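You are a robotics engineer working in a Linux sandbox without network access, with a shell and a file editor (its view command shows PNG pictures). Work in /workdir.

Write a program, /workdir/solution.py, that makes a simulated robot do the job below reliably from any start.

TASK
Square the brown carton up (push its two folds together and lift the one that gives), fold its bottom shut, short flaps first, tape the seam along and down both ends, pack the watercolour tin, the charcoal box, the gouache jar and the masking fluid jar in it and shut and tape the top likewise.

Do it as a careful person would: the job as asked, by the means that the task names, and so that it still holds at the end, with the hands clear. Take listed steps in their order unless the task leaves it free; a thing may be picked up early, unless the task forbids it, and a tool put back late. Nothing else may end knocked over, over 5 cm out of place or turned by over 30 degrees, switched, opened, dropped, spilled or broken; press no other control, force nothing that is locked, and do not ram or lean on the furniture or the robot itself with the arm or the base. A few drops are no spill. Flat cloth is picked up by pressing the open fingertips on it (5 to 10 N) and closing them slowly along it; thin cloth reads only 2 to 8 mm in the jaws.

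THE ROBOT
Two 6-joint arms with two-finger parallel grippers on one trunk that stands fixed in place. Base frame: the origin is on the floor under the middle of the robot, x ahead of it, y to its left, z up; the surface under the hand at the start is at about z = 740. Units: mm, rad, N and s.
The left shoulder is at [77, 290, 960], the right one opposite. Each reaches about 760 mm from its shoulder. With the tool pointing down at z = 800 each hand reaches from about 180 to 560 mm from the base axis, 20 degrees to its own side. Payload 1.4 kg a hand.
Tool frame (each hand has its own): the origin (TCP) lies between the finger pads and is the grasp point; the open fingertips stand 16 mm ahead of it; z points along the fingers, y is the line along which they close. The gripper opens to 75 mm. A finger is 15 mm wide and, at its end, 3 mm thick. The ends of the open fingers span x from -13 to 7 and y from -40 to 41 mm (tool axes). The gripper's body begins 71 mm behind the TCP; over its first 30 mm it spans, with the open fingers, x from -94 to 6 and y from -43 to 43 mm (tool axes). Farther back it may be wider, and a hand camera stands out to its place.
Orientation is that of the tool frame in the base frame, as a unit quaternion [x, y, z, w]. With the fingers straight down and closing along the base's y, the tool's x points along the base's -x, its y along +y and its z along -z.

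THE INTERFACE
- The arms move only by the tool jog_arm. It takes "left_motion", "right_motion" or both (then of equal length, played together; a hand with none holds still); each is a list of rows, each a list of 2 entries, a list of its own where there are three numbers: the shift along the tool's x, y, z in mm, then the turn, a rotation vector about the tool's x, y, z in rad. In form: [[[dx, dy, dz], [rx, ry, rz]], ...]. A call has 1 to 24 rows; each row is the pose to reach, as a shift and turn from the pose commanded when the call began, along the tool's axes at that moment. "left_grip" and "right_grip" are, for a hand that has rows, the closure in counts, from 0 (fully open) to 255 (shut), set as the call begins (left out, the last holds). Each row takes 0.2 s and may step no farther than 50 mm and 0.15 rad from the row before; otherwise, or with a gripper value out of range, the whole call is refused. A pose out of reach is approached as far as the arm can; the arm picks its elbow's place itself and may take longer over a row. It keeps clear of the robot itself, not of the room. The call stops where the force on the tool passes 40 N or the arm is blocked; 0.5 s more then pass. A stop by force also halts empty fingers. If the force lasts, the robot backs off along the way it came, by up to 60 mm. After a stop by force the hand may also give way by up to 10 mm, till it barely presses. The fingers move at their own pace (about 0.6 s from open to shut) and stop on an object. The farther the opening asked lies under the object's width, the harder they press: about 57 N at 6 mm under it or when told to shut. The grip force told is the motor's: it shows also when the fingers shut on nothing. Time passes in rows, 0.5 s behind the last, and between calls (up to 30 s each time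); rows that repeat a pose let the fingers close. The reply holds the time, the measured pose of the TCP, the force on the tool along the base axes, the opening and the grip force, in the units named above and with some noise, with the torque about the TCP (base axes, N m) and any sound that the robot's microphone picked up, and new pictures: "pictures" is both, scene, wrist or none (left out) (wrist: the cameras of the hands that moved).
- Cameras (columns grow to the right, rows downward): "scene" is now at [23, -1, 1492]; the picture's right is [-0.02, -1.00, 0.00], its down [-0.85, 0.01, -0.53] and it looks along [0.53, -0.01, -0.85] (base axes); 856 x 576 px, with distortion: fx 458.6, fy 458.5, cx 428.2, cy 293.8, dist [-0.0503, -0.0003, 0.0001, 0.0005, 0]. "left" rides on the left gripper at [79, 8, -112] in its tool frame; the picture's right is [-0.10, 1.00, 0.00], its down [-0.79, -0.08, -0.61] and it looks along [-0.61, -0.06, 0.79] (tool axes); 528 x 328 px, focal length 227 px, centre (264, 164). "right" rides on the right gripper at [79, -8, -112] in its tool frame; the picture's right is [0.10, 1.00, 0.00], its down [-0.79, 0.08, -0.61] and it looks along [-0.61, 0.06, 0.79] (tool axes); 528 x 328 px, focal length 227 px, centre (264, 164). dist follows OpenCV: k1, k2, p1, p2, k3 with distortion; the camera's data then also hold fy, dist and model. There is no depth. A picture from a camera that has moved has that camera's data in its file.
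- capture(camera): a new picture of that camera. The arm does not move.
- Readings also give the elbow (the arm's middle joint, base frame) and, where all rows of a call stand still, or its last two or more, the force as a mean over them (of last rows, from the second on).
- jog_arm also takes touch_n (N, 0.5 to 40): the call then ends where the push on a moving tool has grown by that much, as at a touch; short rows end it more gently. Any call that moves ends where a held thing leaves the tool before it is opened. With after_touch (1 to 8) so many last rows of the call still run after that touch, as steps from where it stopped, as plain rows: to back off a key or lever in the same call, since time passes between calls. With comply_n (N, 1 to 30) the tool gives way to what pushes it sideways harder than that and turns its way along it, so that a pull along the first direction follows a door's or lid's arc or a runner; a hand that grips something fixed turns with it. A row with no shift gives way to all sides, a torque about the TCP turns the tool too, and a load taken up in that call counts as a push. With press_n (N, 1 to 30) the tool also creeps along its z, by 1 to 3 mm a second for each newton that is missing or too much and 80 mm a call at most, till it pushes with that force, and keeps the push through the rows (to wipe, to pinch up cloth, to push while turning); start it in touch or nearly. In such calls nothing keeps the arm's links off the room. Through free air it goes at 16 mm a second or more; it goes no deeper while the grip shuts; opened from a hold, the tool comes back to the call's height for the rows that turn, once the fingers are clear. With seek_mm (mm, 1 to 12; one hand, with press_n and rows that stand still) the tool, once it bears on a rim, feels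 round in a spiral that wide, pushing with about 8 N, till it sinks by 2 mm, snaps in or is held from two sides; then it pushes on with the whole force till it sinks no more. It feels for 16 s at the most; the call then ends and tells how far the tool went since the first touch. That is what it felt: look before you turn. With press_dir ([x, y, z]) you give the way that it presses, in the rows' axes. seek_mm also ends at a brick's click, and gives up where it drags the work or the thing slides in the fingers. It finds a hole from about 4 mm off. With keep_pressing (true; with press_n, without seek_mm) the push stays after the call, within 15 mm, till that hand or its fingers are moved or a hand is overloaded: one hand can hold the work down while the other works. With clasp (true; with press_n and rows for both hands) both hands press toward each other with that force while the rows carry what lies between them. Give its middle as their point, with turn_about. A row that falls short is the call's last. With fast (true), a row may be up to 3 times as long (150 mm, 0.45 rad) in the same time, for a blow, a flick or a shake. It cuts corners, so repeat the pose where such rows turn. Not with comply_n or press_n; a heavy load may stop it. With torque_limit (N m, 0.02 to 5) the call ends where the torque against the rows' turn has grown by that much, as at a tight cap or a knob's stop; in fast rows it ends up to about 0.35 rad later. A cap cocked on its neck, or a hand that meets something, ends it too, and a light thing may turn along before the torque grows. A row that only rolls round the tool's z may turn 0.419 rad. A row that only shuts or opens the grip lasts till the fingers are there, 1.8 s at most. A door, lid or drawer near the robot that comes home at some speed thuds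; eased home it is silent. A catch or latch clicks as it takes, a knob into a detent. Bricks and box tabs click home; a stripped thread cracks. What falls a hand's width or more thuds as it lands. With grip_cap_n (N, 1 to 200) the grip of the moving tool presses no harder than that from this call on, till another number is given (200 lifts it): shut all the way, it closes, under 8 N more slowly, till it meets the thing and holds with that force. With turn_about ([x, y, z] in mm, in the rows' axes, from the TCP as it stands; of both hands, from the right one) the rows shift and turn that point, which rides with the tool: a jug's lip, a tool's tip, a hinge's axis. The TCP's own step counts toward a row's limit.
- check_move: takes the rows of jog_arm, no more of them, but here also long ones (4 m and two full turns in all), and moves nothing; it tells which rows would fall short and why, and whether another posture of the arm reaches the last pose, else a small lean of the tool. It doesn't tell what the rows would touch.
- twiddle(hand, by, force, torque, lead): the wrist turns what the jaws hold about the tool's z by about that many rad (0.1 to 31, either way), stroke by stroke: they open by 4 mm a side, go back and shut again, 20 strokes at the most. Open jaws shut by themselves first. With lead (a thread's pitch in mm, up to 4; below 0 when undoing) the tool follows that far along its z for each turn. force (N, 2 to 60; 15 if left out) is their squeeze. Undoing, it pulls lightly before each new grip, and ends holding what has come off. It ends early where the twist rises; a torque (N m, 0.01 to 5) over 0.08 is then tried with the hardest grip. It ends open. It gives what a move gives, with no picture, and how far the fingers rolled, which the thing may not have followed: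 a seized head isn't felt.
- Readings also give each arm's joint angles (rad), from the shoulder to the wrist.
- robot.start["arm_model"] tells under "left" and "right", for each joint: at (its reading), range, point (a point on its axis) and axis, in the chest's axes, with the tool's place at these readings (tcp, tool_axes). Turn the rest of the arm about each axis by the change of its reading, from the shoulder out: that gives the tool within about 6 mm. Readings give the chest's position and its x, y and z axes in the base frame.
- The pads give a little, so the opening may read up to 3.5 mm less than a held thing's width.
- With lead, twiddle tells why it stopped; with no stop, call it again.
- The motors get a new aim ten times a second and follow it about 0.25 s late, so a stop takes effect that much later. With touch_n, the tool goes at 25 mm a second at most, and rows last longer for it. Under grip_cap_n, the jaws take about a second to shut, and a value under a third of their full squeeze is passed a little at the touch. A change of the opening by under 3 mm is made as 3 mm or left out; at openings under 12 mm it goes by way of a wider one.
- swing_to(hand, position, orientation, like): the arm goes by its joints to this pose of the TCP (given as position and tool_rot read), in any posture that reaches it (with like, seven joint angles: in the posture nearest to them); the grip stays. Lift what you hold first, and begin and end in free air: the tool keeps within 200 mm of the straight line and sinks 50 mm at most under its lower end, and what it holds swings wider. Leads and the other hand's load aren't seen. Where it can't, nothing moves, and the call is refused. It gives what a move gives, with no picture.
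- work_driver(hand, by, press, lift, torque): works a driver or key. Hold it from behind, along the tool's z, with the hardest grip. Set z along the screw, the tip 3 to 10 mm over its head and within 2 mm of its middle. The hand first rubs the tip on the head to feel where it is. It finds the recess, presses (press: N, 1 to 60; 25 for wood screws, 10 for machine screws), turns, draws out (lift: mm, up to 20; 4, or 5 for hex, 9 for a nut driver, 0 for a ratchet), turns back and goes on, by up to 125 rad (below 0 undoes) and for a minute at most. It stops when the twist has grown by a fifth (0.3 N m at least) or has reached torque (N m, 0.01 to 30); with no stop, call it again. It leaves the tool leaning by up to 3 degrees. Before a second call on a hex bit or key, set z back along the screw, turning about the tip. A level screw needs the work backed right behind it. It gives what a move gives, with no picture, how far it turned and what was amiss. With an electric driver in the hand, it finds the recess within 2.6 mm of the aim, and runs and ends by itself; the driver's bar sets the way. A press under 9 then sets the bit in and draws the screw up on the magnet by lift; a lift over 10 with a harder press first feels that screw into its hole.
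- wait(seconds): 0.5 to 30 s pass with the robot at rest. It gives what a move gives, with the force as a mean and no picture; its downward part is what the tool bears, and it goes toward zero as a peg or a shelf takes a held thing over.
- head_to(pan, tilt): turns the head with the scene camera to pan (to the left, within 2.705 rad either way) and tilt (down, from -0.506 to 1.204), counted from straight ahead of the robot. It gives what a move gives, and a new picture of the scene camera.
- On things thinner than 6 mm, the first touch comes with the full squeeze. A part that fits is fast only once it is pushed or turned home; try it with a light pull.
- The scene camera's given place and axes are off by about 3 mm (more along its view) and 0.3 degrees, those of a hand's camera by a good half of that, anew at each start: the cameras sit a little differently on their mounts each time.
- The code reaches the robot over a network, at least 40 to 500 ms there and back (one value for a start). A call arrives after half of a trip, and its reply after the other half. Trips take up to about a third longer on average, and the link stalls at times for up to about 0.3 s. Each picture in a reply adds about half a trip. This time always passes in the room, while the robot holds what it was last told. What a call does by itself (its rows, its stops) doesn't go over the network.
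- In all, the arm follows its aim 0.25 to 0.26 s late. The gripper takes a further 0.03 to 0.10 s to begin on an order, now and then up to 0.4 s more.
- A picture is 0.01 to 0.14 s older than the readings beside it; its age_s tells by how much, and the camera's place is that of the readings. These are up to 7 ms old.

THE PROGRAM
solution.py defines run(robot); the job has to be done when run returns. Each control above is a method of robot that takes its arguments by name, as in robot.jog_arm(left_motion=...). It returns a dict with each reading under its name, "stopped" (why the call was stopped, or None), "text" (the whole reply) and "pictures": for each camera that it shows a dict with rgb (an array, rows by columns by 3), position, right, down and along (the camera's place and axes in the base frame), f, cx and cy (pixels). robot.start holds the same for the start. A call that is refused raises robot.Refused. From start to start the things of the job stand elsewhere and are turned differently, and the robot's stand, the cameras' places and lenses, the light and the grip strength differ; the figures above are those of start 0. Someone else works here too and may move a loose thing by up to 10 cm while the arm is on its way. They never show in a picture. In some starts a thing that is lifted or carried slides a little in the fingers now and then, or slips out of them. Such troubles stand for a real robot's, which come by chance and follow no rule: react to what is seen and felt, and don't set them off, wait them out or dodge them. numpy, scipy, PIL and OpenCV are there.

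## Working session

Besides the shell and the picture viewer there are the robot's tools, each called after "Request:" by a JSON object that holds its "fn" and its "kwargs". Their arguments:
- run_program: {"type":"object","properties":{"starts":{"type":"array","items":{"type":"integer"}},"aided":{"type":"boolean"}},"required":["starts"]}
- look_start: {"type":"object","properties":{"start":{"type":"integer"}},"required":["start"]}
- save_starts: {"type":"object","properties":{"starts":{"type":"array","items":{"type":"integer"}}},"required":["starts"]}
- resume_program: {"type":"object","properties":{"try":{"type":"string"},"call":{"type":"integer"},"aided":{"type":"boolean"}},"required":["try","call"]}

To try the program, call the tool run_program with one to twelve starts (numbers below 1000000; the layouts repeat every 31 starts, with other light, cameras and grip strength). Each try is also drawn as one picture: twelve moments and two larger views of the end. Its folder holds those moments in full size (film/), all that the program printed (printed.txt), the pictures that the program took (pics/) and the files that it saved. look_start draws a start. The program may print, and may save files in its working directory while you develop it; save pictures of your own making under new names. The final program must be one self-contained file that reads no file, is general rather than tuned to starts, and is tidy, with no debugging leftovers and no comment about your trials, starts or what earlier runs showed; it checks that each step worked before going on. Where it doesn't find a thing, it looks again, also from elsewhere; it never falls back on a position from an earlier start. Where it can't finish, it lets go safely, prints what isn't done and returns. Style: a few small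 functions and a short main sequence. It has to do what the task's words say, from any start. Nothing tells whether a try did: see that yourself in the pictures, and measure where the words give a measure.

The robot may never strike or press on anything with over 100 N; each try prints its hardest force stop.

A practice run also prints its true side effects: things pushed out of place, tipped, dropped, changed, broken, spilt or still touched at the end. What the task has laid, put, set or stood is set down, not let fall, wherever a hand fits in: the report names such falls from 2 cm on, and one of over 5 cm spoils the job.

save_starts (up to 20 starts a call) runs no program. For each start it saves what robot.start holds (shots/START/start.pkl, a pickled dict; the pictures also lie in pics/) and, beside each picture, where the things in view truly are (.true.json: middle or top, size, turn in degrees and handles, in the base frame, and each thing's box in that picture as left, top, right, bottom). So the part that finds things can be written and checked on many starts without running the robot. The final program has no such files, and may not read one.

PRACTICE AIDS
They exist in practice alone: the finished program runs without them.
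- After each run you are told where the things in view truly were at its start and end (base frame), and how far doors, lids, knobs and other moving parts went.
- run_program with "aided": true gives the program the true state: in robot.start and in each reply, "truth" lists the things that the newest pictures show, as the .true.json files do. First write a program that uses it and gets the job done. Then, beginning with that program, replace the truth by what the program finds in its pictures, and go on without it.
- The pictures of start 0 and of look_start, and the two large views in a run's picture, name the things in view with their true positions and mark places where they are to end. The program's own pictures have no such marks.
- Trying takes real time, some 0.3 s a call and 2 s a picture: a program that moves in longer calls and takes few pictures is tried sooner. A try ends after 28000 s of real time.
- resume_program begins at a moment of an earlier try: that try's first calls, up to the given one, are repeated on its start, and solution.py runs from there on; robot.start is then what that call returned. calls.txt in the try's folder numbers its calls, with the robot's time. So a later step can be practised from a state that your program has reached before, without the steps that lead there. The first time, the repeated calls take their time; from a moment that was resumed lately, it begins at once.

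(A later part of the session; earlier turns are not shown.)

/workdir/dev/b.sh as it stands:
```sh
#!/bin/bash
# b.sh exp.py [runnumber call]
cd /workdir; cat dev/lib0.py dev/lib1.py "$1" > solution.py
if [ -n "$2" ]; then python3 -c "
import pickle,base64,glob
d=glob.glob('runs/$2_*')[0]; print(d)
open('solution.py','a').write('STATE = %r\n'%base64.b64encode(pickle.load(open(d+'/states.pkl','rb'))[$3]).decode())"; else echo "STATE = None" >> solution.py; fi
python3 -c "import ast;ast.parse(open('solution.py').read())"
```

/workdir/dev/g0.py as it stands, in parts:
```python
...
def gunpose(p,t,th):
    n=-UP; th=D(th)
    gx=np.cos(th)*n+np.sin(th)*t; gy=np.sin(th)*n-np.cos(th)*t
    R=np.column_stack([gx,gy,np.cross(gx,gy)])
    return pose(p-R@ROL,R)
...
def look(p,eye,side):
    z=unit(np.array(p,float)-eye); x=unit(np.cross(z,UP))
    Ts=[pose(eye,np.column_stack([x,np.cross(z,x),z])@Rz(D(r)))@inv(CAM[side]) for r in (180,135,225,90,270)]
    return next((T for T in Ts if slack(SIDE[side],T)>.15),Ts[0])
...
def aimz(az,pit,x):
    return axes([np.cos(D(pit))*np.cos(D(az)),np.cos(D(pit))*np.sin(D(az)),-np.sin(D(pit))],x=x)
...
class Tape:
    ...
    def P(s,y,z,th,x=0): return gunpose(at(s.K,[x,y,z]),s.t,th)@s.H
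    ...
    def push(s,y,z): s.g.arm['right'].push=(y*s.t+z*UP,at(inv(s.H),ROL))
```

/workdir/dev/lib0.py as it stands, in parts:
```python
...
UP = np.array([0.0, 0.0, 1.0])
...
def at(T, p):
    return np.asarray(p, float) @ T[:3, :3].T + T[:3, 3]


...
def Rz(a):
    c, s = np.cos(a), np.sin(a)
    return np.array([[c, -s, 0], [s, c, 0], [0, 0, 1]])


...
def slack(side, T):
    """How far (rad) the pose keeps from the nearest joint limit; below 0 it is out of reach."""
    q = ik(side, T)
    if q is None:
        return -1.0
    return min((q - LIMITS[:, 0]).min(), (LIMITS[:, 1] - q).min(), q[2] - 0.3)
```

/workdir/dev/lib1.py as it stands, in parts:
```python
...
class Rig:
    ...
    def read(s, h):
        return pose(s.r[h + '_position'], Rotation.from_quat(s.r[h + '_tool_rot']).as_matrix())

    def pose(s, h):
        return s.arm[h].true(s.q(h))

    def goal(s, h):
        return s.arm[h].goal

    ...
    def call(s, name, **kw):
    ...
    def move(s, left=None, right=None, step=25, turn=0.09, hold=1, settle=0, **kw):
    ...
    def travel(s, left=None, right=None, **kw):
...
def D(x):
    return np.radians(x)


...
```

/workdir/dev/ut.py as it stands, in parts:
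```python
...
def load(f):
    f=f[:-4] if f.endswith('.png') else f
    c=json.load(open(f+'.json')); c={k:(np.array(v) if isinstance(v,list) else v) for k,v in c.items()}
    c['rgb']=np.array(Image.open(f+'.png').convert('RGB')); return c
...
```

```bash
cd /workdir/dev; for f in e5 e6 e7 e14 e15 e16 e17 e18 e19 e20; do echo "### $f"; cat $f.py; done; cat col.py dry.py
```

```text
### e5

def main(g):
    for name,(tl,tr,zl,zr) in dict(V1=(16,16,3,4),V2=(35,0,3,4),V3=(55,55,3,8),V4=(16,40,3,9)).items():
        t = g.things['inside']
        yaw=np.radians(t['yaw']); a=-np.array([np.cos(yaw),np.sin(yaw),0]); b=np.array([-np.sin(yaw),np.cos(yaw),0])
        O=np.array([*t['top'][:2],740.])+45*b
        def tilt(al,be): return axes(a*np.tan(np.radians(al))+b*np.tan(np.radians(be))-UP,y=a)
        RL,RR=tilt(-tl,0),tilt(tr,0)
        g.move(left=tip(O+110*a+80*UP,RL),right=tip(O-252*a+80*UP,RR),left_grip=255,right_grip=255)
        g.move(left=tip(O+110*a+zl*UP,RL),right=tip(O-252*a+zr*UP,RR),step=15,settle=1)
        g.move(left=tip(O+102*a+zl*UP,RL),right=tip(O-242*a+zr*UP,RR),step=5); g.show(name)
        for F in (5,10,15,20,25,30):
            g.arm['left'].push=(-F*a,np.array([0,0,14.])); g.arm['right'].push=(F*a,np.array([0,0,14.]))
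            g.move(left=g.goal('left'),right=g.goal('right'),**({'pictures':'scene'} if F%10==0 else {}))
            if F%10==0:
                g.show(F); g.angles()
                if g.things['left wall']['now']>4: return
        g.move(right=pose(10*UP)@g.goal('right'),pictures='scene',step=5); g.show('lift'); g.angles()
        if g.things['left wall']['now']>4: return
        for F in (20,10,0):
            g.arm['left'].push=(-F*a,np.array([0,0,14.])); g.arm['right'].push=(F*a,np.array([0,0,14.]))
            g.move(left=g.goal('left'),right=g.goal('right'),hold=0)
        g.move(left=[tip(O+112*a+zl*UP,RL),tip(O+112*a+80*UP,RL)],right=[tip(O-262*a+zr*UP,RR),tip(O-262*a+80*UP,RR)],pictures='scene')
### e6

def main(g):
    t = g.things['inside']
    yaw=np.radians(t['yaw']); a=-np.array([np.cos(yaw),np.sin(yaw),0]); b=np.array([-np.sin(yaw),np.cos(yaw),0])
    O=np.array([*t['top'][:2],740.])+45*b
    def tilt(al,be): return axes(a*np.tan(np.radians(al))+b*np.tan(np.radians(be))-UP,y=a)
    RR=g.goal('right')[:3,:3]; pl=at(g.goal('left'),[0,0,16])
    def push(F): 
        for h in SIDE: g.arm[h].push=(-SIDE[h]*F*a,np.array([0,0,14.]))
    B=O-100*a+3*UP
    def arc(an,r=141,o=0):
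        c,s=np.cos(D(an)),np.sin(D(an)); return B+r*(-c*a+s*UP)+o*(-s*a-c*UP)
    for an,F,r,o,tl in ((14,15,141,0,16),(25,6,141,0,16),(40,3,141,0,20),(60,2,141,1,28),(80,1,138,3,35),(95,1,135,4,45),(110,1,130,4,55)):
        push(F)
        g.move(left=tip(pl,tilt(-tl,0)),right=tip(arc(an,r,o),RR),step=10,pictures='scene'); g.show(an); g.angles()
    push(0)
    g.move(right=tip(arc(70,150,20),RR),step=20,hold=3,pictures='scene'); g.angles()
    g.call('wait',seconds=5); g.call('capture',camera='scene'); g.angles()
### e7

def frame(g):
    t = g.things['brown carton']
    yaw=np.radians(t['yaw']); a=-np.array([np.cos(yaw),np.sin(yaw),0]); b=np.array([-np.sin(yaw),np.cos(yaw),0])
    return np.array([*t['centre'][:2],740.]),a,b

def main(g):
    O,a,b=frame(g)
    P=g.pose('right')
    for d in ((10,10),(20,20),(30,35),(45,50),(60,65),(80,90)):
        g.move(right=pose(-a*d[0]+UP*d[1])@P,step=15,pictures='scene'); g.show(d); g.angles()
    g.call('wait',seconds=20); g.call('capture',camera='scene'); g.angles()
### e14

def flapgrip(F,a,p,phi=10,s=-45,lift=0):
    # F: frame at the edge the carton tips about (x along b when lying)
    B=F@pose(lift*UP,Ry(D(a)))
    hinge=at(B,[-172,s,144]); R=F[:3,:3]@Ry(D(p))
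    return pose(hinge+R@[-62,0,0],R@axes([np.cos(D(phi)),np.sin(D(phi)),0],x=-Y))
def main(g):
    F=pose([411,-23,741],Rz(D(-7)))@pose([121,0,0])
    def st(a): g.show(a,['right']); parts(g)
    T=flapgrip(F,0,0); G=pose(T[:3,3],flapgrip(F,0,28)[:3,:3])
    pre=G@pose([0,0,-30])
    g.travel(left=pose([330,330,950],DOWN),right=up(g.goal('right'),20),right_grip=60)
    g.move(right=up(pre,90),step=40,turn=.14); g.move(right=pre,settle=1,pictures='both'); st('pre')
    g.move(right=G,step=15); g.grip('right',0,pictures='both'); st('grip')
    g.move(right=[flapgrip(F,a,28) for a in (10,20,30)],pictures='scene'); st(30)
    F2=pose([430-72,-90,741],Rz(0))
    for s in (.33,.67,1):
        g.move(right=flapgrip(blend(F,F2,s),30+38*s,28+52*s,lift=8),pictures='scene'); st(s)
    g.move(right=[flapgrip(F2,a,80) for a in (68,80,90)],pictures='scene',step=12); st(90)
    g.grip('right',30); g.move(right=g.goal('right')@pose([0,0,-40],Rx(D(0))),pictures='scene'); st('off')
### e15

def main(g):
    K=pose([417,-86,908])
    def P(an,r=55,o=6,tl=25):
        c,s=np.cos(D(an)),np.sin(D(an))
        return {h:K@tip(np.array([-5,sd*(101-r*s+o*c),r*c+o*s]),lean(15,-sd*tl)) for h,sd in SIDE.items()}
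    g.move(right=up(g.goal('right'),15),right_grip=255)
    a=P(0,55,25,35)
    g.move(left=pose([-40,60,25])@a['left'],right=pose([0,-30,35])@a['right'],left_grip=255,step=40,turn=.14)
    g.move(**a,settle=1,pictures='both'); g.show('near'); flaps(g)
    for an,tl in ((15,32),(30,30),(60,25),(90,25)):
        g.move(**P(an,tl=tl),step=12,pictures='scene'); g.show(an); flaps(g)
    g.move(**P(60),step=12); g.move(**P(30),step=12,pictures='scene'); flaps(g)
    for an,tl in ((60,25),(90,25),(110,22),(125,20),(140,18)):
        g.move(**P(an,tl=tl,o=2),step=12,pictures='scene'); g.show(an); flaps(g)
    g.move(**P(90),step=12); g.move(**P(40,70,20,30),step=20,pictures='scene'); flaps(g)
### e16

def main(g):
    K=pose([419,-88,908])
    def S(i,z,tl=18): return {h:K@tip(np.array([-5,sd*(101-i),z]),lean(15,-sd*tl)) for h,sd in SIDE.items()}
    def push(F):
        for h in SIDE: g.arm[h].push=(-F*UP,np.array([0,0,14.]))
    push(4); g.move(**S(36,-45),step=10,pictures='scene'); g.show('deep'); flaps(g)
    push(7); g.move(**S(33,-50),step=10,pictures='scene'); g.show('deep'); flaps(g)
    g.call('wait',seconds=5); g.call('capture',camera='scene'); flaps(g)
    push(0); g.move(**S(45,-10),step=15); g.move(**S(50,50,25),step=15,pictures='both'); flaps(g)
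    def P(an,r=55,o=6):
        c,s=np.cos(D(an)),np.sin(D(an))
        return {h:K@tip(np.array([-sd*(71-r*s+o*c),0,4+r*c+o*s]),lean(15,-sd*40,x=sd*Y)) for h,sd in SIDE.items()}
    a=P(0,55,22)
    g.move(**{h:T for h,T in S(30,95,35).items()},step=30)
    g.move(**{h:pose([0,SIDE[h]*20,38])@T for h,T in a.items()},step=40,turn=.14)
    g.move(**a,settle=1,pictures='both'); g.show('near'); flaps(g)
    for an in (15,30,45,60,75,90,100):
        g.move(**P(an),step=12,pictures='scene'); g.show(an); flaps(g)
### e17

def main(g):
    K=pose([419,-88,908])
    def P(an,r=56,o=6):
        c,s=np.cos(D(an)),np.sin(D(an))
        return {h:K@tip(np.array([-sd*(71-r*s+o*c),sd*an/12,4+r*c+o*s]),lean(20,-sd*54,x=sd*Y)) for h,sd in SIDE.items()}
    g.move(**P(0,56,22))
    F={h:np.zeros(3) for h in SIDE}
    for an,f in ((0,0),(8,4),(18,5.5),(30,6),(42,6),(55,6),(68,6),(80,6),(90,6),(92,6)):
        for h,sd in SIDE.items():
            g.arm[h].push=(f*np.array([sd*np.cos(D(an)),0,-np.sin(D(an))])+F[h],np.array([0,0,14.]))
        g.move(**P(an),step=12,pictures='scene'); g.show(an); flaps(g)
        for h in SIDE: F[h]+=0.15*(g.goal(h)[:3,3]-g.pose(h)[:3,3])
    print(F)
### e18

def main(g):
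    K=pose([424,-92,914],Rz(D(-9)))
    for h in SIDE: g.arm[h].push=None
    g.move(**{h:pose([-sd*15,sd*10,70])@g.goal(h) for h,sd in SIDE.items()},step=12,pictures='scene'); flaps(g)
    g.move(**{h:pose([-sd*15,sd*80,20])@g.goal(h) for h,sd in SIDE.items()},pictures='scene'); flaps(g)
    fetch(g); flaps(g)
    R=K[:3,:3]@aimz(-75,45,-UP)
    def L(z,y=70): return pose(at(K,[0,y,z])-R@[7,0,16],R)
    g.move(left=L(75),left_grip=0,settle=1,pictures='both'); flaps(g)
    for z,F,w in ((45,1,75),(30,5,70),(15,8,60),(0,12,50)):
        g.arm['left'].push=(-F*UP,np.array([7,0,16.]))
        g.move(left=L(z),left_grip=int(255*(1-w/75)),step=8,pictures='scene'); g.show(z,['left']); flaps(g)
### e19

def main(g):
    K=pose([424,-92,914],Rz(D(-7))); H=g.mem['H']; t=K[:3,1]
    def P(y,z,th): return gunpose(at(K,[0,y,z]),t,th)@H
    def st(tag):
        G=inv(K)@g.pose('right')@inv(H); print(tag,g.n,'roller',at(G,ROL),'axis',G[:3,2]*57,'F',g.r['right_contact_force'],'FL',g.r['left_contact_force'],[(k,g.r[k]) for k in g.r if k not in g.robot.start]); flaps(g)
    def push(y,z): g.arm['right'].push=(y*t+z*UP,at(inv(H),ROL))
    g.move(right=[up(g.goal('right'),30),P(-190,0,10),P(-135,-45,10)],step=30,turn=.12,settle=1,pictures='both'); st('near'); g.call('capture',camera='left')
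    g.move(right=P(-116,-45,10),step=6); st('touch')
    push(5,0); g.move(right=P(-115,-45,10),step=6,hold=4,pictures='both'); st('press')
    push(5,2); g.move(right=P(-115,-20,10),step=5,pictures='both'); st('up')
    g.move(right=P(-115,0,10),step=5,pictures='both'); st('up')
    push(4,-3); g.move(right=P(-111,9,5),step=5)
    push(2,-5); g.move(right=P(-100,12,0),step=5,pictures='both'); st('corner'); g.call('capture',camera='left')
    g.move(right=P(-60,12,-5),step=6,pictures='both'); st('top'); g.call('capture',camera='left')
    g.move(right=P(-20,12,-5),step=6,pictures='both'); st('top'); g.call('capture',camera='left')
### e20

def main(g):
    T=Tape(g,pose([424,-92,914],Rz(D(-7)))); P,st,push=T.P,T.st,T.push
    g.arm['left'].push=None
    g.move(left=pose([0,10,30])@g.goal('left'),step=8,pictures='scene'); st('left off')
    g.move(left=[pose([0,120,30])@g.goal('left'),pose([400,420,960],aimz(-20,60,-UP))],step=40,pictures='scene'); st('left away')
    push(0,-5)
    for y,th in ((30,-15),(60,-30),(85,-45),(100,-55)):
        g.move(right=P(y,12,th),step=6,turn=.05,pictures='scene'); st(y)
    push(0,-1)
    for y,z,th in ((110,8,-62),(115,-3,-65),(113,-20,-65),(110,-45,-65)):
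        g.move(right=P(y,z,th),step=5,turn=.05,pictures='scene'); st((y,z))
# design-time collision checker
from ut import *
import itertools
from scipy.spatial import cKDTree, ConvexHull
from functools import lru_cache
def box(x,y,z): return np.array(list(itertools.product(x,y,z)),float)
def fill(P,d=7):
    H=ConvexHull(P); o=[]
    for s in H.simplices:
        a,b,c=P[s]; n=int(max(np.linalg.norm(a-b),np.linalg.norm(a-c),np.linalg.norm(b-c))/d)+1
        o+=[a+(b-a)*i/n+(c-a)*j/n for i in range(n+1) for j in range(n+1-i)]
    o=np.array(o); return o[np.unique(np.round(o/4),axis=0,return_index=True)[1]]
@lru_cache(None)
def hand(side,w):
    P=[]
    for s in (1,-1):
        P.append(np.r_[box((-13,7),(s*w/2,s*(w/2+3)),(16,)),box((-62,7),(s*w/2,s*(w/2+25)),(-58,))])
        P.append(box((-85,7),(s*w/2,s*(w/2+25)),(-60,-71)))
    P.append(box((-94,6),(-43,43),(-71,-88)))
    a=np.arange(8)*np.pi/4
    P.append(np.array([(-44+32*np.cos(t),32*np.sin(t),z) for t in a for z in (-85,-190)]))
    P.append(box((77,103),(side*8-13,side*8+13),(-107,-133)))
    P.append(np.r_[box((-20,),(-5,5),(-100,-110)),box((85,),(side*8-5,side*8+5),(-115,-125))])
    return np.vstack([fill(p) for p in P])
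def balls(side,T):
    q=ik(side,T); p,_=chain(side,q); R=Rz(-side*q[0])@Ry(q[1]+q[2]-np.pi/2+q[3]); L=np.linspace
    return np.vstack([L(p[0],p[1],10),L(p[1],p[2],10),L(p[2],p[3],4),L(p[3],p[3]+R@[0,0,70],4)])
def between(TL,TR,wl=0,wr=0,extra=None):
    A,B=at(TL,hand(1,wl)),at(TR,hand(-1,wr))
    if extra is not None: B=np.vstack([B,extra])
    a,b=balls(1,TL),balls(-1,TR); tA,tB=cKDTree(A),cKDTree(B)
    return min(tA.query(B)[0].min(),tA.query(b)[0].min()-38,tB.query(a)[0].min()-38,cKDTree(a).query(b)[0].min()-76)
def dbox(P,F,lo,hi):
    p=at(inv(F),P); d=np.maximum(np.array(lo)-p,p-np.array(hi))
    return np.linalg.norm(np.maximum(d,0),axis=1)+np.minimum(d.max(1),0)
def panels(K,short=(0,0),long=(0,0)):
    # K: rim centre (short hinge height), x across, y along
    o={}
    for s,a in zip((1,-1),short):
        o['wallS%d'%s]=(K,(-73,s*101-2,-168),(73,s*101+2,0)); o['flapS%d'%s]=(K@pose([0,s*101,0],Rx(s*np.radians(a))),(-69,-2,0),(69,2,70))
    for s,a in zip((1,-1),long):
        o['wallL%d'%s]=(K,(s*71-2,-103,-168),(s*71+2,103,4)); o['flapL%d'%s]=(K@pose([s*71,0,4],Ry(-s*np.radians(a))),(-2,-100,0),(2,100,71))
    return o
def clear(side,T,w,pan,skip=0):
    P=hand(side,w); P=at(T,P[P[:,2]<16-skip]); return {k:round(float(dbox(P,*v).min())) for k,v in pan.items()}
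@lru_cache(None)
def guncloud():
    a=np.arange(16)*np.pi/8; cyl=lambda x,y,r,z: np.array([(x+r*np.cos(t),y+r*np.sin(t),h) for t in a for h in z])
    return np.vstack([fill(cyl(36,7.5,55,(-29,27))),fill(cyl(141.5,-50.5,12,(-29,29))),fill(box((-153,-30),(-28,-6),(-17,17))),fill(box((60,130),(-55,-20),(-29,25)))])
# kinematic dry run of solution.py: dry.py START
import sys,pickle,json; sys.path.insert(0,'/workdir/dev')
from lib0 import *
class R:
    def __init__(s,n):
        s.start=pickle.load(open(f'/workdir/shots/{n}/start.pkl','rb')); T={}
        for c in ['scene','left','right']:
            for t in json.load(open(f'/workdir/shots/{n}/pics/000_{c}.true.json'))['things']: T[t['name']]=t
        T.setdefault('red tape gun',dict(name='red tape gun',centre=[504,-489,769],yaw=9)); s.start['truth']=list(T.values())
    def __getattr__(s,k): return lambda **kw: s.start
import io,contextlib,os
os.chdir('/tmp'); G={}; exec(open('/workdir/solution.py').read(),G)
with contextlib.redirect_stdout(io.StringIO() if len(sys.argv)<3 else sys.stdout): r=R(int(sys.argv[1])); G.get('STATE') and r.start.update(truth=[]); G['run'](r)
print('dry ok')
```

View /workdir/start0/pics/000_scene.png

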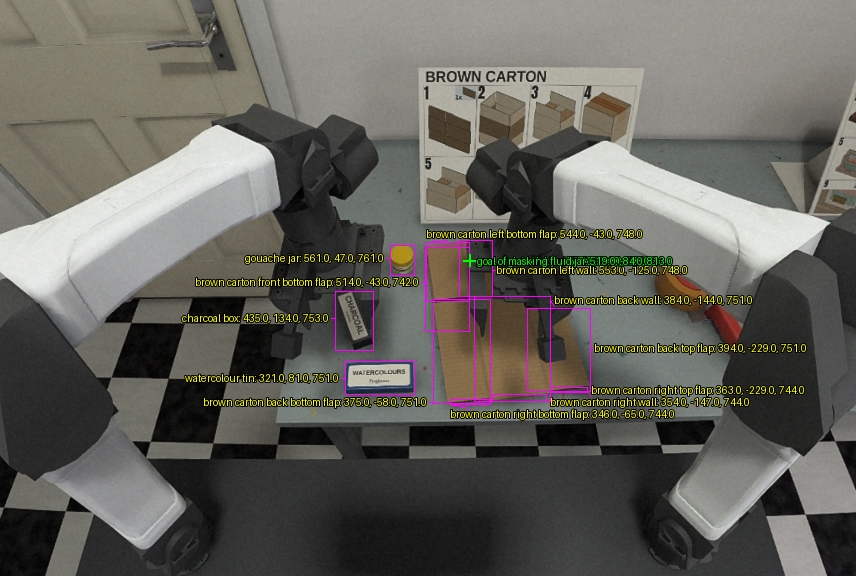

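```bash
cd /workdir/dev; cat > s10.py <<'E'
import pickle,sys
exec(open('lib0.py').read()); exec(open('lib1.py').read()); exec(open('g0.py').read())
st=pickle.loads(pickle.load(open('../runs/041_start1/states.pkl','rb'))[159]); H=st['mem']['H']
K=pose([424,-92,914],Rz(D(-7)))
for y,z in ((0,12),(40,12),(80,12),(100,12),(113,0),(113,-25),(113,-45)):
    print(y,z,[(th,round(slack(-1,gunpose(at(K,[0,y,z]),K[:3,1],th)@H),2)) for th in range(-70,71,10)])
E
python3 s10.py | sed 's/np.float64//g'; cat ut.py sheet.py
```

```text
0 12 [(-70, (0.12)), (-60, (0.17)), (-50, (0.23)), (-40, (0.3)), (-30, (0.39)), (-20, (0.48)), (-10, (0.59)), (0, (0.72)), (10, (0.88)), (20, (0.78)), (30, (0.63)), (40, (0.47)), (50, (0.32)), (60, (0.18)), (70, (0.08))]
40 12 [(-70, -1.0), (-60, (0.15)), (-50, (0.21)), (-40, (0.28)), (-30, (0.35)), (-20, (0.44)), (-10, (0.53)), (0, (0.65)), (10, (0.78)), (20, (0.85)), (30, (0.68)), (40, (0.51)), (50, (0.34)), (60, (0.19)), (70, (0.08))]
80 12 [(-70, -1.0), (-60, -1.0), (-50, -1.0), (-40, (0.16)), (-30, (0.32)), (-20, (0.4)), (-10, (0.49)), (0, (0.59)), (10, (0.7)), (20, (0.83)), (30, (0.75)), (40, (0.56)), (50, (0.38)), (60, (0.23)), (70, (0.11))]
100 12 [(-70, -1.0), (-60, -1.0), (-50, -1.0), (-40, -1.0), (-30, (0.31)), (-20, (0.39)), (-10, (0.47)), (0, (0.56)), (10, (0.67)), (20, (0.79)), (30, (0.79)), (40, (0.59)), (50, (0.41)), (60, (0.25)), (70, (0.14))]
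113 0 [(-70, -1.0), (-60, -1.0), (-50, -1.0), (-40, -1.0), (-30, (0.29)), (-20, (0.38)), (-10, (0.46)), (0, (0.55)), (10, (0.65)), (20, (0.76)), (30, (0.78)), (40, (0.58)), (50, (0.4)), (60, (0.25)), (70, (0.15))]
113 -25 [(-70, -1.0), (-60, -1.0), (-50, -1.0), (-40, -1.0), (-30, (0.3)), (-20, (0.38)), (-10, (0.46)), (0, (0.55)), (10, (0.65)), (20, (0.76)), (30, (0.7)), (40, (0.51)), (50, (0.34)), (60, (0.2)), (70, (-0.05))]
113 -45 [(-70, -1.0), (-60, -1.0), (-50, -1.0), (-40, -1.0), (-30, (0.3)), (-20, (0.38)), (-10, (0.46)), (0, (0.55)), (10, (0.65)), (20, (0.76)), (30, (0.64)), (40, (0.46)), (50, (0.3)), (60, (0.18)), (70, (-0.21))]
import sys,json,pickle,glob,os; sys.path.insert(0,'/workdir/dev')
from lib0 import *
from PIL import Image,ImageDraw
np.set_printoptions(precision=2,suppress=True,linewidth=200)
def load(f):
    f=f[:-4] if f.endswith('.png') else f
    c=json.load(open(f+'.json')); c={k:(np.array(v) if isinstance(v,list) else v) for k,v in c.items()}
    c['rgb']=np.array(Image.open(f+'.png').convert('RGB')); return c
def project(c,P):
    d=np.asarray(P,float)-c['position']; z=d@c['along']; x=d@c['right']/z; y=d@c['down']/z
    if 'dist' in c:
        k1,k2,p1,p2,k3=c['dist']; r=x*x+y*y; g=1+r*(k1+r*(k2+r*k3))
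        x,y=x*g+2*p1*x*y+p2*(r+2*x*x),y*g+p1*(r+2*y*y)+2*p2*x*y
    return np.stack([c['cx']+c['f']*x,c['cy']+c.get('fy',c['f'])*y],-1)
def ortho(c,T,xr,yr,res):
    xs=np.arange(xr[0],xr[1],res);ys=np.arange(yr[1],yr[0],-res)
    X,Y=np.meshgrid(xs,ys);uv=project(c,at(T,np.stack([X,Y,0*X],-1))).astype(np.float32)
    return cv2.remap(c['rgb'],uv[...,0]-.5,uv[...,1]-.5,cv2.INTER_CUBIC)
def grid(im,xr,yr,res,st=20):
    im=Image.fromarray(im);d=ImageDraw.Draw(im,'RGBA')
    for x in range(int(np.ceil(xr[0]/st))*st,xr[1],st):
        d.line(((x-xr[0])/res,0,(x-xr[0])/res,9999),fill=(0,255,255,70)); d.text(((x-xr[0])/res+1,0),str(x),fill='yellow')
    for y in range(int(np.ceil(yr[0]/st))*st,yr[1],st):
        d.line((0,(yr[1]-y)/res,9999,(yr[1]-y)/res),fill=(0,255,255,70)); d.text((0,(yr[1]-y)/res),str(y),fill='yellow')
    return np.array(im)
SIDE={'left':1,'right':-1}
def read(r,h): return pose(r[h+'_position'],Rotation.from_quat(r[h+'_tool_rot']).as_matrix())
def jac(s,q):
    T=fk(s,q);J=[]
    for i in range(6):
        d=np.zeros(6);d[i]=1e-5;U=fk(s,q+d);J.append(np.r_[(U[:3,3]-T[:3,3])/1000,rotvec(U[:3,:3]@T[:3,:3].T)]/1e-5)
    return np.array(J).T
def last(): return sorted(glob.glob('/workdir/runs/*start*'))[-1]
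import sys,glob,os
from PIL import Image,ImageDraw
# usage: sheet.py out cols scale crop(l,t,r,b or -) files...
out,cols,sc,crop=sys.argv[1],int(sys.argv[2]),float(sys.argv[3]),sys.argv[4]
ims=[]
for f in sys.argv[5:]:
    im=Image.open(f).convert('RGB')
    if crop!='-' and not ('scene' not in f and 'film' not in f and im.size[0]==528 and crop.startswith('s')): im=im.crop(tuple(map(int,crop.lstrip('s').split(','))))
    im=im.resize((int(im.size[0]*sc),int(im.size[1]*sc)),Image.LANCZOS)
    d=ImageDraw.Draw(im); d.rectangle((0,0,90,12),fill='black'); d.text((1,0),os.path.basename(f)[:-4],fill='yellow'); ims.append(im)
w=max(i.size[0] for i in ims);h=max(i.size[1] for i in ims)
W=Image.new('RGB',(w*min(cols,len(ims)),h*((len(ims)+cols-1)//cols)))
for i,im in enumerate(ims): W.paste(im,(i%cols*w,i//cols*h))
W.save(out)
```

```bash
cd /workdir/dev; cat > e21.py <<'E'

def main(g):
    T=Tape(g,pose([424,-92,914],Rz(D(-7)))); P,st,push=T.P,T.st,T.push
    g.arm['left'].push=None
    g.move(left=pose([0,10,30])@g.goal('left'),step=8,pictures='scene'); st('left off')
    g.move(left=[pose([0,120,30])@g.goal('left'),pose([420,400,960],aimz(-20,60,-UP))],step=40,pictures='scene'); st('left away')
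    g.travel(left=look([440,10,900],np.array([560,200,1000.]),'left'))
    def obs(): g.call('capture',camera='left')
    push(0,-4)
    for y,th in ((30,-15),(60,-25),(85,-30),(100,-31)):
        g.move(right=P(y,12,th),step=6,turn=.05,pictures='scene'); st(y); obs()
    push(0,-1)
    for y,z,th in ((110,8,-31),(115,-3,-31),(113,-15,-31),(112,-28,-31),(112,-40,-31),(112,-50,-31),(115,-50,-15),(125,-50,0)):
        g.move(right=P(y,z,th),step=5,turn=.05,pictures='scene'); st((y,z)); obs()
    push(0,0)
    g.move(right=P(160,-20,0),step=8,pictures='scene'); st('away'); obs()
E
cat g0.py e21.py > x.py; ./b.sh dev/x.py 041 159; python3 dry.py 1 v | grep -E "ERR|ok|Err"
```

```text
runs/041_start1
ERR left out of reach [494.5  96.  939.1] [ 0.4  1.1  0.3  1.8  1.1 -1.7]
dry ok
```

Request:
{"fn": "resume_program", "kwargs": {"try": "041_start1", "call": 159, "aided": true}}

```text
start 1: the program ran to its end; ended at 303 s after 2 calls; force stops 0; side effects: kit gun is still touched; picture: runs/042_start1/film.png
truly, at the start (base frame, mm): brown carton middle [402.0, -53.0, 742.0], turned -97.0 degrees; watercolour tin middle [436.0, 133.0, 751.0], turned 90.0 degrees; brown carton inside top [358.0, -48.0, 813.0], turned -97.0 degrees; charcoal box middle [624.0, 222.0, 753.0], turned 26.0 degrees; gouache jar middle [421.0, 218.0, 761.0], turned 131.0 degrees; masking fluid jar middle [577.0, 105.0, 761.0], turned -72.0 degrees; brown carton back bottom flap middle [300.0, -182.0, 751.0], turned to 0.0 degrees (shut 90.0, open 0.0); brown carton front bottom flap middle [317.0, -43.0, 742.0], turned to 0.0 degrees (shut 90.0, open 0.0); brown carton left bottom flap middle [324.0, -14.0, 748.0], turned to 0.0 degrees (shut 90.0, open 0.0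); brown carton back wall middle [386.0, -192.0, 751.0], turned to 178.0 degrees (shut 90.0, open 0.0); brown carton left wall middle [406.0, -23.0, 748.0], turned to 2.0 degrees (shut 90.0, open 0.0); brown carton left top flap middle [488.0, -33.0, 748.0], turned to 0.0 degrees (shut 90.0, open 0.0); brown carton back top flap middle [472.0, -202.0, 751.0], turned to 0.0 degrees (shut 90.0, open 0.0); brown carton front top flap middle [488.0, -63.0, 742.0], turned to 0.0 degrees (shut 90.0, open 0.0)
truly, at the end (base frame, mm): brown carton middle [353.0, -81.0, 861.0], turned -97.0 degrees; watercolour tin middle [437.0, 135.0, 751.0], turned 90.0 degrees; brown carton inside top [424.0, -90.0, 906.0], turned -97.0 degrees; charcoal box middle [624.0, 222.0, 753.0], turned 26.0 degrees; gouache jar middle [421.0, 218.0, 761.0], turned 131.0 degrees; masking fluid jar middle [577.0, 105.0, 761.0], turned -72.0 degrees; red tape gun middle [416.0, -133.0, 1068.0], turned -82.0 degrees; brown carton back bottom flap middle [460.0, -99.0, 912.0], turned to 90.3 degrees (shut 90.0, open 0.0); brown carton front bottom flap middle [388.0, -86.0, 912.0], turned to 90.3 degrees (shut 90.0, open 0.0); brown carton right bottom flap middle [416.0, -158.0, 908.0], turned to 90.0 degrees (shut 90.0, open 0.0); brown carton left bottom flap middle [431.0, -26.0, 908.0], turned to 90.0 degrees (shut 90.0, open 0.0); brown carton back wall middle [495.0, -103.0, 861.0], turned to 91.6 degrees (shut 90.0, open 0.0); brown carton right wall middle [411.0, -193.0, 861.0], turned to 88.4 degrees (shut 90.0, open 0.0); brown carton left wall middle [437.0, 9.0, 861.0], turned to 88.4 degrees (shut 90.0, open 0.0); brown carton right top flap middle [411.0, -193.0, 779.0], turned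 to -0.0 degrees (shut 90.0, open 0.0); brown carton front top flap middle [353.0, -81.0, 775.0], turned to -0.4 degrees (shut 90.0, open 0.0)
truly, parts that move: brown carton back bottom flap turns from 90 (shut) to 0 (open) degrees: 0 at the start, 0 to 90.3 on the way, 90.3 at the end; brown carton front bottom flap turns from 90 (shut) to 0 (open) degrees: 0 at the start, 0 to 90.3 on the way, 90.3 at the end; brown carton left bottom flap turns from 90 (shut) to 0 (open) degrees: 0 at the start, 0 to 90.2 on the way, 90 at the end; brown carton back wall turns from 90 (shut) to 0 (open) degrees: 178 at the start, 91.6 to 178 on the way, 91.6 at the end; brown carton left wall turns from 90 (shut) to 0 (open) degrees: 2 at the start, 2 to 88.4 on the way, 88.4 at the end; brown carton left top flap turns from 90 (shut) to 0 (open) degrees: 0 at the start, 0 to 1 on the way, 1 at the end; brown carton back top flap turns from 90 (shut) to 0 (open) degrees: 0 at the start, 0 to 0 on the way, 0 at the end; brown carton front top flap turns from 90 (shut) to 0 (open) degrees: 0 at the start, -1.3 to 0 on the way, -0.4 at the end
left off 160 roller [-2.  7. 10.] th -1 F [-2.0, -1.9, -0.3] FL [0.3, 0.1, -1.4]     b_f:90 f_f:90 l_f:90 lw:88 r_f:90 [[425.0, -90.0, 906.0], -97.0] 90 []
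left away 161 roller [-2.  7. 10.] th -1 F [-0.4, -1.7, -0.2] FL [-1.7, -1.1, -1.7]     b_f:90 f_f:90 l_f:90 lw:88 r_f:90 [[424.0, -90.0, 906.0], -97.0] 90 []
ERR left out of reach [494.5  96.  939.1] [ 0.4  1.1  0.3  1.8  1.1 -1.7]
```

```bash
cd /workdir/dev
python3 - <<'E'
exec(open('lib0.py').read()); exec(open('lib1.py').read()); exec(open('g0.py').read())
for e in ((560,200,1000),(520,200,1020),(480,220,980),(400,230,1000),(330,200,980),(300,150,1000),(550,150,1050)):
    T=look([440,10,900],np.array(e,float),'left'); print(e,T[:3,3],round(slack(1,T),2))
E
```

```text
(560, 200, 1000) [494.5  96.  939.1] -1.0
(520, 200, 1020) [475.3  93.4 946.2] -0.03
(480, 220, 980) [456.5  95.9 926.7] 0.34
(400, 230, 1000) [422.1 109.3 938.9] 0.6
(330, 200, 980) [393.7  90.4 927.8] 0.94
(300, 150, 1000) [384.8  65.5 933.2] 0.82
(550, 150, 1050) [487.7  70.4 957.4] -1.0
```

```bash
cd /workdir/dev; sed -i 's/np.array(\[560,200,1000.\])/np.array([500,320,990.])/' e21.py; cat g0.py e21.py > x.py; ./b.sh dev/x.py 041 159; python3 dry.py 1 v | grep -E "ERR|ok|Err"
```

```text
runs/041_start1
dry ok
```

Request:
{"fn": "resume_program", "kwargs": {"try": "041_start1", "call": 159, "aided": true}}

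```text
start 1: the program ran to its end; ended at 345 s after 29 calls; force stops 0; side effects: kit gun is still touched; picture: runs/043_start1/film.png
truly, at the start (base frame, mm): brown carton middle [402.0, -53.0, 742.0], turned -97.0 degrees; watercolour tin middle [436.0, 133.0, 751.0], turned 90.0 degrees; brown carton inside top [358.0, -48.0, 813.0], turned -97.0 degrees; charcoal box middle [624.0, 222.0, 753.0], turned 26.0 degrees; gouache jar middle [421.0, 218.0, 761.0], turned 131.0 degrees; masking fluid jar middle [577.0, 105.0, 761.0], turned -72.0 degrees; brown carton back bottom flap middle [300.0, -182.0, 751.0], turned to 0.0 degrees (shut 90.0, open 0.0); brown carton front bottom flap middle [317.0, -43.0, 742.0], turned to 0.0 degrees (shut 90.0, open 0.0); brown carton left bottom flap middle [324.0, -14.0, 748.0], turned to 0.0 degrees (shut 90.0, open 0.0); brown carton back wall middle [386.0, -192.0, 751.0], turned to 178.0 degrees (shut 90.0, open 0.0); brown carton left wall middle [406.0, -23.0, 748.0], turned to 2.0 degrees (shut 90.0, open 0.0); brown carton left top flap middle [488.0, -33.0, 748.0], turned to 0.0 degrees (shut 90.0, open 0.0); brown carton back top flap middle [472.0, -202.0, 751.0], turned to 0.0 degrees (shut 90.0, open 0.0); brown carton front top flap middle [488.0, -63.0, 742.0], turned to 0.0 degrees (shut 90.0, open 0.0)
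truly, at the end (base frame, mm): brown carton middle [352.0, -85.0, 861.0], turned -97.0 degrees; watercolour tin middle [437.0, 135.0, 751.0], turned 90.0 degrees; charcoal box middle [624.0, 222.0, 753.0], turned 26.0 degrees; gouache jar middle [421.0, 218.0, 761.0], turned 131.0 degrees; masking fluid jar middle [577.0, 105.0, 761.0], turned -72.0 degrees; red tape gun middle [432.0, 16.0, 1029.0], turned -144.0 degrees; brown carton left bottom flap middle [430.0, -29.0, 908.0], turned to 89.9 degrees (shut 90.0, open 0.0); brown carton left wall middle [436.0, 6.0, 861.0], turned to 88.4 degrees (shut 90.0, open 0.0); brown carton front bottom flap middle [388.0, -89.0, 912.0], turned to 90.3 degrees (shut 90.0, open 0.0); brown carton back bottom flap middle [459.0, -101.0, 912.0], turned to 90.1 degrees (shut 90.0, open 0.0); brown carton left top flap middle [435.0, 5.0, 779.0], turned to 0.9 degrees (shut 90.0, open 0.0); brown carton back wall middle [495.0, -106.0, 861.0], turned to 91.6 degrees (shut 90.0, open 0.0); brown carton front top flap middle [352.0, -85.0, 775.0], turned to 0.0 degrees (shut 90.0, open 0.0); brown carton back top flap middle [494.0, -105.0, 775.0], turned to 1.5 degrees (shut 90.0, open 0.0); brown carton right top flap middle [411.0, -196.0, 779.0], turned to -0.0 degrees (shut 90.0, open 0.0); carton leaflet middle [750.0, -93.0, 873.0], turned -99.0 degrees
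truly, parts that move: brown carton back bottom flap turns from 90 (shut) to 0 (open) degrees: 0 at the start, 0 to 90.3 on the way, 90.1 at the end; brown carton front bottom flap turns from 90 (shut) to 0 (open) degrees: 0 at the start, 0 to 90.3 on the way, 90.3 at the end; brown carton left bottom flap turns from 90 (shut) to 0 (open) degrees: 0 at the start, 0 to 90.2 on the way, 89.9 at the end; brown carton back wall turns from 90 (shut) to 0 (open) degrees: 178 at the start, 91.6 to 178 on the way, 91.6 at the end; brown carton left wall turns from 90 (shut) to 0 (open) degrees: 2 at the start, 2 to 88.4 on the way, 88.4 at the end; brown carton left top flap turns from 90 (shut) to 0 (open) degrees: 0 at the start, 0 to 1 on the way, 0.9 at the end; brown carton back top flap turns from 90 (shut) to 0 (open) degrees: 0 at the start, 0 to 3.4 on the way, 1.5 at the end; brown carton front top flap turns from 90 (shut) to 0 (open) degrees: 0 at the start, -1.5 to 0.3 on the way, 0 at the end
left off 160 roller [-2.  7. 10.] th -1 F [-2.0, -1.9, -0.4] FL [0.4, 0.1, -1.3]     b_f:90 f_f:90 l_f:90 lw:88 r_f:90 [[424.0, -90.0, 906.0], -97.0] 90 []
left away 161 roller [-2.  8. 10.] th -1 F [-0.5, -1.6, -0.2] FL [-0.8, -0.5, -1.2]     b_f:90 f_f:90 l_f:90 lw:88 r_f:90 [[424.0, -90.0, 906.0], -97.0] 90 []
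30 163 roller [ 0. 23. 10.] th -16 F [-0.4, -2.2, -1.1] FL [-0.9, 0.7, -0.2]     b_f:90 f_f:90 l_f:90 lw:88 r_f:90 [[424.0, -90.0, 906.0], -97.0] 90 ['rip']
60 165 roller [-1. 57. 10.] th -25 F [-0.3, -3.8, -1.4] FL [-0.5, 0.2, 1.1]     b_f:90 f_f:90 l_f:90 lw:88 [[423.0, -90.0, 906.0], -97.0] 90 ['rip']
85 167 roller [-2. 82. 10.] th -30 F [-1.3, -4.4, -2.4] FL [-1.0, 0.3, 1.6]     b_f:90 f_f:90 l_f:90 lw:88 [None, None] 90 ['rip']
100 169 roller [-0. 99.  9.] th -31 F [-0.8, -5.4, -0.9] FL [0.6, 1.0, 0.4]     b_f:90 f_f:90 l_f:90 lw:88 r_f:90 [None, None] 90 ['rip']
(110, 8) 171 roller [ -3. 114.  -1.] th -30 F [-2.1, -4.3, -4.8] FL [0.7, 0.0, 1.0]     b_f:90 f_f:90 l_f:90 lw:88 r_f:90 [None, None] 90 []
(115, -3) 173 roller [ -4. 116. -18.] th -31 F [0.6, -0.1, -3.9] FL [0.0, 0.2, 0.3]     b_f:90 f_f:90 l_f:90 lw:88 r_f:90 [None, None] 90 []
(113, -15) 175 roller [ -3. 112. -28.] th -31 F [1.3, 4.4, -0.9] FL [0.1, 0.0, 0.8]     b_f:90 f_f:90 l_f:90 lw:88 r_f:90 [None, None] 90 ['snap']
(112, -28) 177 roller [ -2. 112. -30.] th -31 F [1.3, 3.5, 0.3] FL [0.4, 0.0, 1.1]     b_f:90 f_f:90 l_f:90 lw:88 r_f:90 [None, None] 90 []
(112, -40) 179 roller [ -1. 112. -29.] th -31 F [0.1, 5.0, 2.7] FL [0.2, 0.3, 0.9]     b_f:90 f_f:90 l_f:90 lw:88 r_f:90 [None, None] 90 []
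(112, -50) 181 roller [  0. 112. -29.] th -30 F [-0.8, 5.3, 4.7] FL [-0.6, -0.1, 0.5]     b_f:90 f_f:90 l_f:90 lw:88 r_f:90 [None, None] 90 []
(115, -50) 183 roller [  4. 119. -24.] th -13 F [-0.6, 3.4, 5.5] FL [-0.9, -1.4, 0.2]     b_f:90 btf:3 f_f:90 l_f:89 lw:88 [None, None] 90 []
(125, -50) 185 roller [  8. 160. -21.] th 7 F [0.5, 3.6, 2.1] FL [-0.5, 0.5, 0.8]     b_f:90 btf:3 f_f:90 l_f:89 lw:88 [None, None] 90 []
away 187 roller [ -5. 157. -29.] th 0 F [-1.7, -3.5, -5.2] FL [0.5, -0.2, 0.5]     b_f:90 f_f:90 l_f:89 lw:88 [None, None] 90 []
```

```bash
cd /workdir; rm -f dev/*.png; ls runs/043_start1/pics | grep left.png | tr '\n' ' '; python3 dev/sheet.py dev/a.png 3 1.6 130,30,400,260 $(ls runs/043_start1/pics/*_left.png | tail -10 | sed -n '1p;2p;3p;4p;8p;10p')
```

```text
215_left.png 217_left.png 219_left.png 221_left.png 223_left.png 225_left.png 227_left.png 229_left.png 231_left.png 233_left.png 235_left.png 237_left.png 239_left.png 
```

View /workdir/dev/a.png

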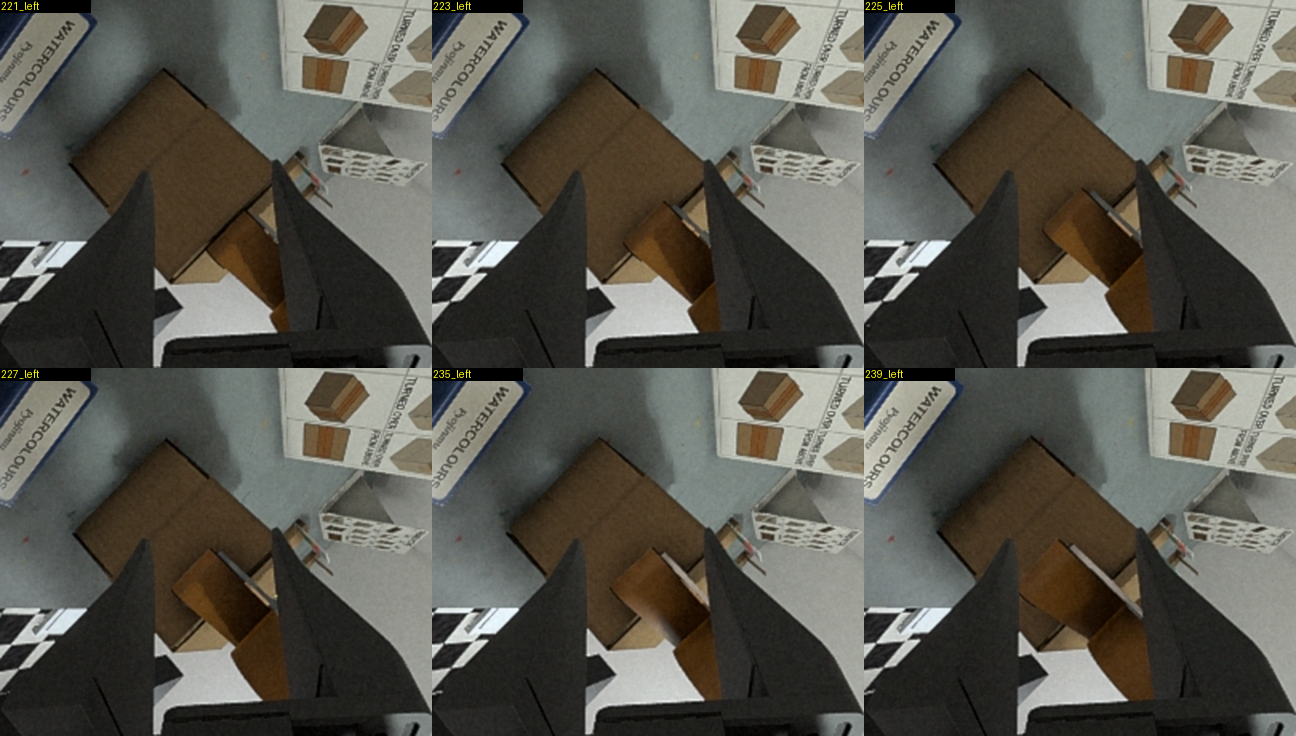

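```bash
cd /workdir/dev; cat > e22.py <<'E'

def main(g):
    T=Tape(g,pose([423,-93,914],Rz(D(-7)))); P,st,push=T.P,T.st,T.push
    g.move(right=[P(160,60,0),P(-200,80,0)],step=25,pictures='scene'); st('away')
    g.call('capture',camera='left')
    g.travel(left=look([440,10,890],np.array([440,230,960.]),'left')); g.call('capture',camera='left')
    g.travel(left=look([740,-90,870],np.array([470,40,1060.]),'left')); g.call('capture',camera='left')
E
cat g0.py e22.py > x.py; ./b.sh dev/x.py 043 188; python3 dry.py 1 v | grep -E "ERR|ok|Err"
```

```text
runs/043_start1
dry ok
```

Request:
{"fn": "resume_program", "kwargs": {"try": "043_start1", "call": 188, "aided": true}}

```text
start 1: the program ran to its end; ended at 359 s after 6 calls; force stops 0; side effects: kit gun is still touched; picture: runs/044_start1/film.png
truly, at the start (base frame, mm): brown carton middle [402.0, -53.0, 742.0], turned -97.0 degrees; watercolour tin middle [436.0, 133.0, 751.0], turned 90.0 degrees; brown carton inside top [358.0, -48.0, 813.0], turned -97.0 degrees; charcoal box middle [624.0, 222.0, 753.0], turned 26.0 degrees; gouache jar middle [421.0, 218.0, 761.0], turned 131.0 degrees; masking fluid jar middle [577.0, 105.0, 761.0], turned -72.0 degrees; brown carton back bottom flap middle [300.0, -182.0, 751.0], turned to 0.0 degrees (shut 90.0, open 0.0); brown carton front bottom flap middle [317.0, -43.0, 742.0], turned to 0.0 degrees (shut 90.0, open 0.0); brown carton left bottom flap middle [324.0, -14.0, 748.0], turned to 0.0 degrees (shut 90.0, open 0.0); brown carton back wall middle [386.0, -192.0, 751.0], turned to 178.0 degrees (shut 90.0, open 0.0); brown carton left wall middle [406.0, -23.0, 748.0], turned to 2.0 degrees (shut 90.0, open 0.0);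 brown carton left top flap middle [488.0, -33.0, 748.0], turned to 0.0 degrees (shut 90.0, open 0.0); brown carton back top flap middle [472.0, -202.0, 751.0], turned to 0.0 degrees (shut 90.0, open 0.0); brown carton front top flap middle [488.0, -63.0, 742.0], turned to 0.0 degrees (shut 90.0, open 0.0)
truly, at the end (base frame, mm): brown carton middle [352.0, -85.0, 861.0], turned -97.0 degrees; watercolour tin middle [437.0, 135.0, 751.0], turned 90.0 degrees; brown carton inside top [424.0, -93.0, 906.0], turned -97.0 degrees; charcoal box middle [624.0, 222.0, 753.0], turned 26.0 degrees; gouache jar middle [421.0, 218.0, 761.0], turned 131.0 degrees; masking fluid jar middle [577.0, 105.0, 761.0], turned -72.0 degrees; red tape gun middle [381.0, -340.0, 1129.0], turned 166.0 degrees; brown carton back bottom flap middle [459.0, -101.0, 912.0], turned to 90.1 degrees (shut 90.0, open 0.0); brown carton left bottom flap middle [430.0, -29.0, 908.0], turned to 89.9 degrees (shut 90.0, open 0.0); brown carton back wall middle [495.0, -106.0, 861.0], turned to 91.6 degrees (shut 90.0, open 0.0); brown carton left wall middle [436.0, 6.0, 861.0], turned to 88.4 degrees (shut 90.0, open 0.0); brown carton front bottom flap middle [388.0, -89.0, 912.0], turned to 90.3 degrees (shut 90.0, open 0.0); brown carton right bottom flap middle [417.0, -161.0, 908.0], turned to 89.9 degrees (shut 90.0, open 0.0); brown carton left top flap middle [435.0, 5.0, 779.0], turned to 0.9 degrees (shut 90.0, open 0.0); carton leaflet middle [750.0, -93.0, 873.0], turned -99.0 degrees; brown carton right wall middle [412.0, -196.0, 861.0], turned to 88.4 degrees (shut 90.0, open 0.0)
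truly, parts that move: brown carton back bottom flap turns from 90 (shut) to 0 (open) degrees: 0 at the start, 0 to 90.3 on the way, 90.1 at the end; brown carton front bottom flap turns from 90 (shut) to 0 (open) degrees: 0 at the start, 0 to 90.3 on the way, 90.3 at the end; brown carton left bottom flap turns from 90 (shut) to 0 (open) degrees: 0 at the start, 0 to 90.2 on the way, 89.9 at the end; brown carton back wall turns from 90 (shut) to 0 (open) degrees: 178 at the start, 91.6 to 178 on the way, 91.6 at the end; brown carton left wall turns from 90 (shut) to 0 (open) degrees: 2 at the start, 2 to 88.4 on the way, 88.4 at the end; brown carton left top flap turns from 90 (shut) to 0 (open) degrees: 0 at the start, 0 to 1 on the way, 0.9 at the end; brown carton back top flap turns from 90 (shut) to 0 (open) degrees: 0 at the start, 0 to 1.5 on the way, 1.5 at the end; brown carton front top flap turns from 90 (shut) to 0 (open) degrees: 0 at the start, -1.5 to 0.3 on the way, 0 at the end
away 189 roller [  -5. -202.   76.] th 0 F [1.4, 0.2, -2.1] FL [0.2, -0.1, 1.3]     b_f:90 f_f:90 l_f:89 lw:88 r_f:89 [[424.0, -93.0, 906.0], -97.0] 90 []
```

```bash
cd /workdir; rm -f dev/*.png; python3 dev/sheet.py dev/a.png 2 1.6 s280,130,610,335 runs/044_start1/pics/*.png; ls runs/044_start1/pics/*.png
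```

```text
runs/044_start1/pics/242_left.png
runs/044_start1/pics/243_scene.png
runs/044_start1/pics/244_left.png
runs/044_start1/pics/246_left.png
runs/044_start1/pics/248_left.png
```

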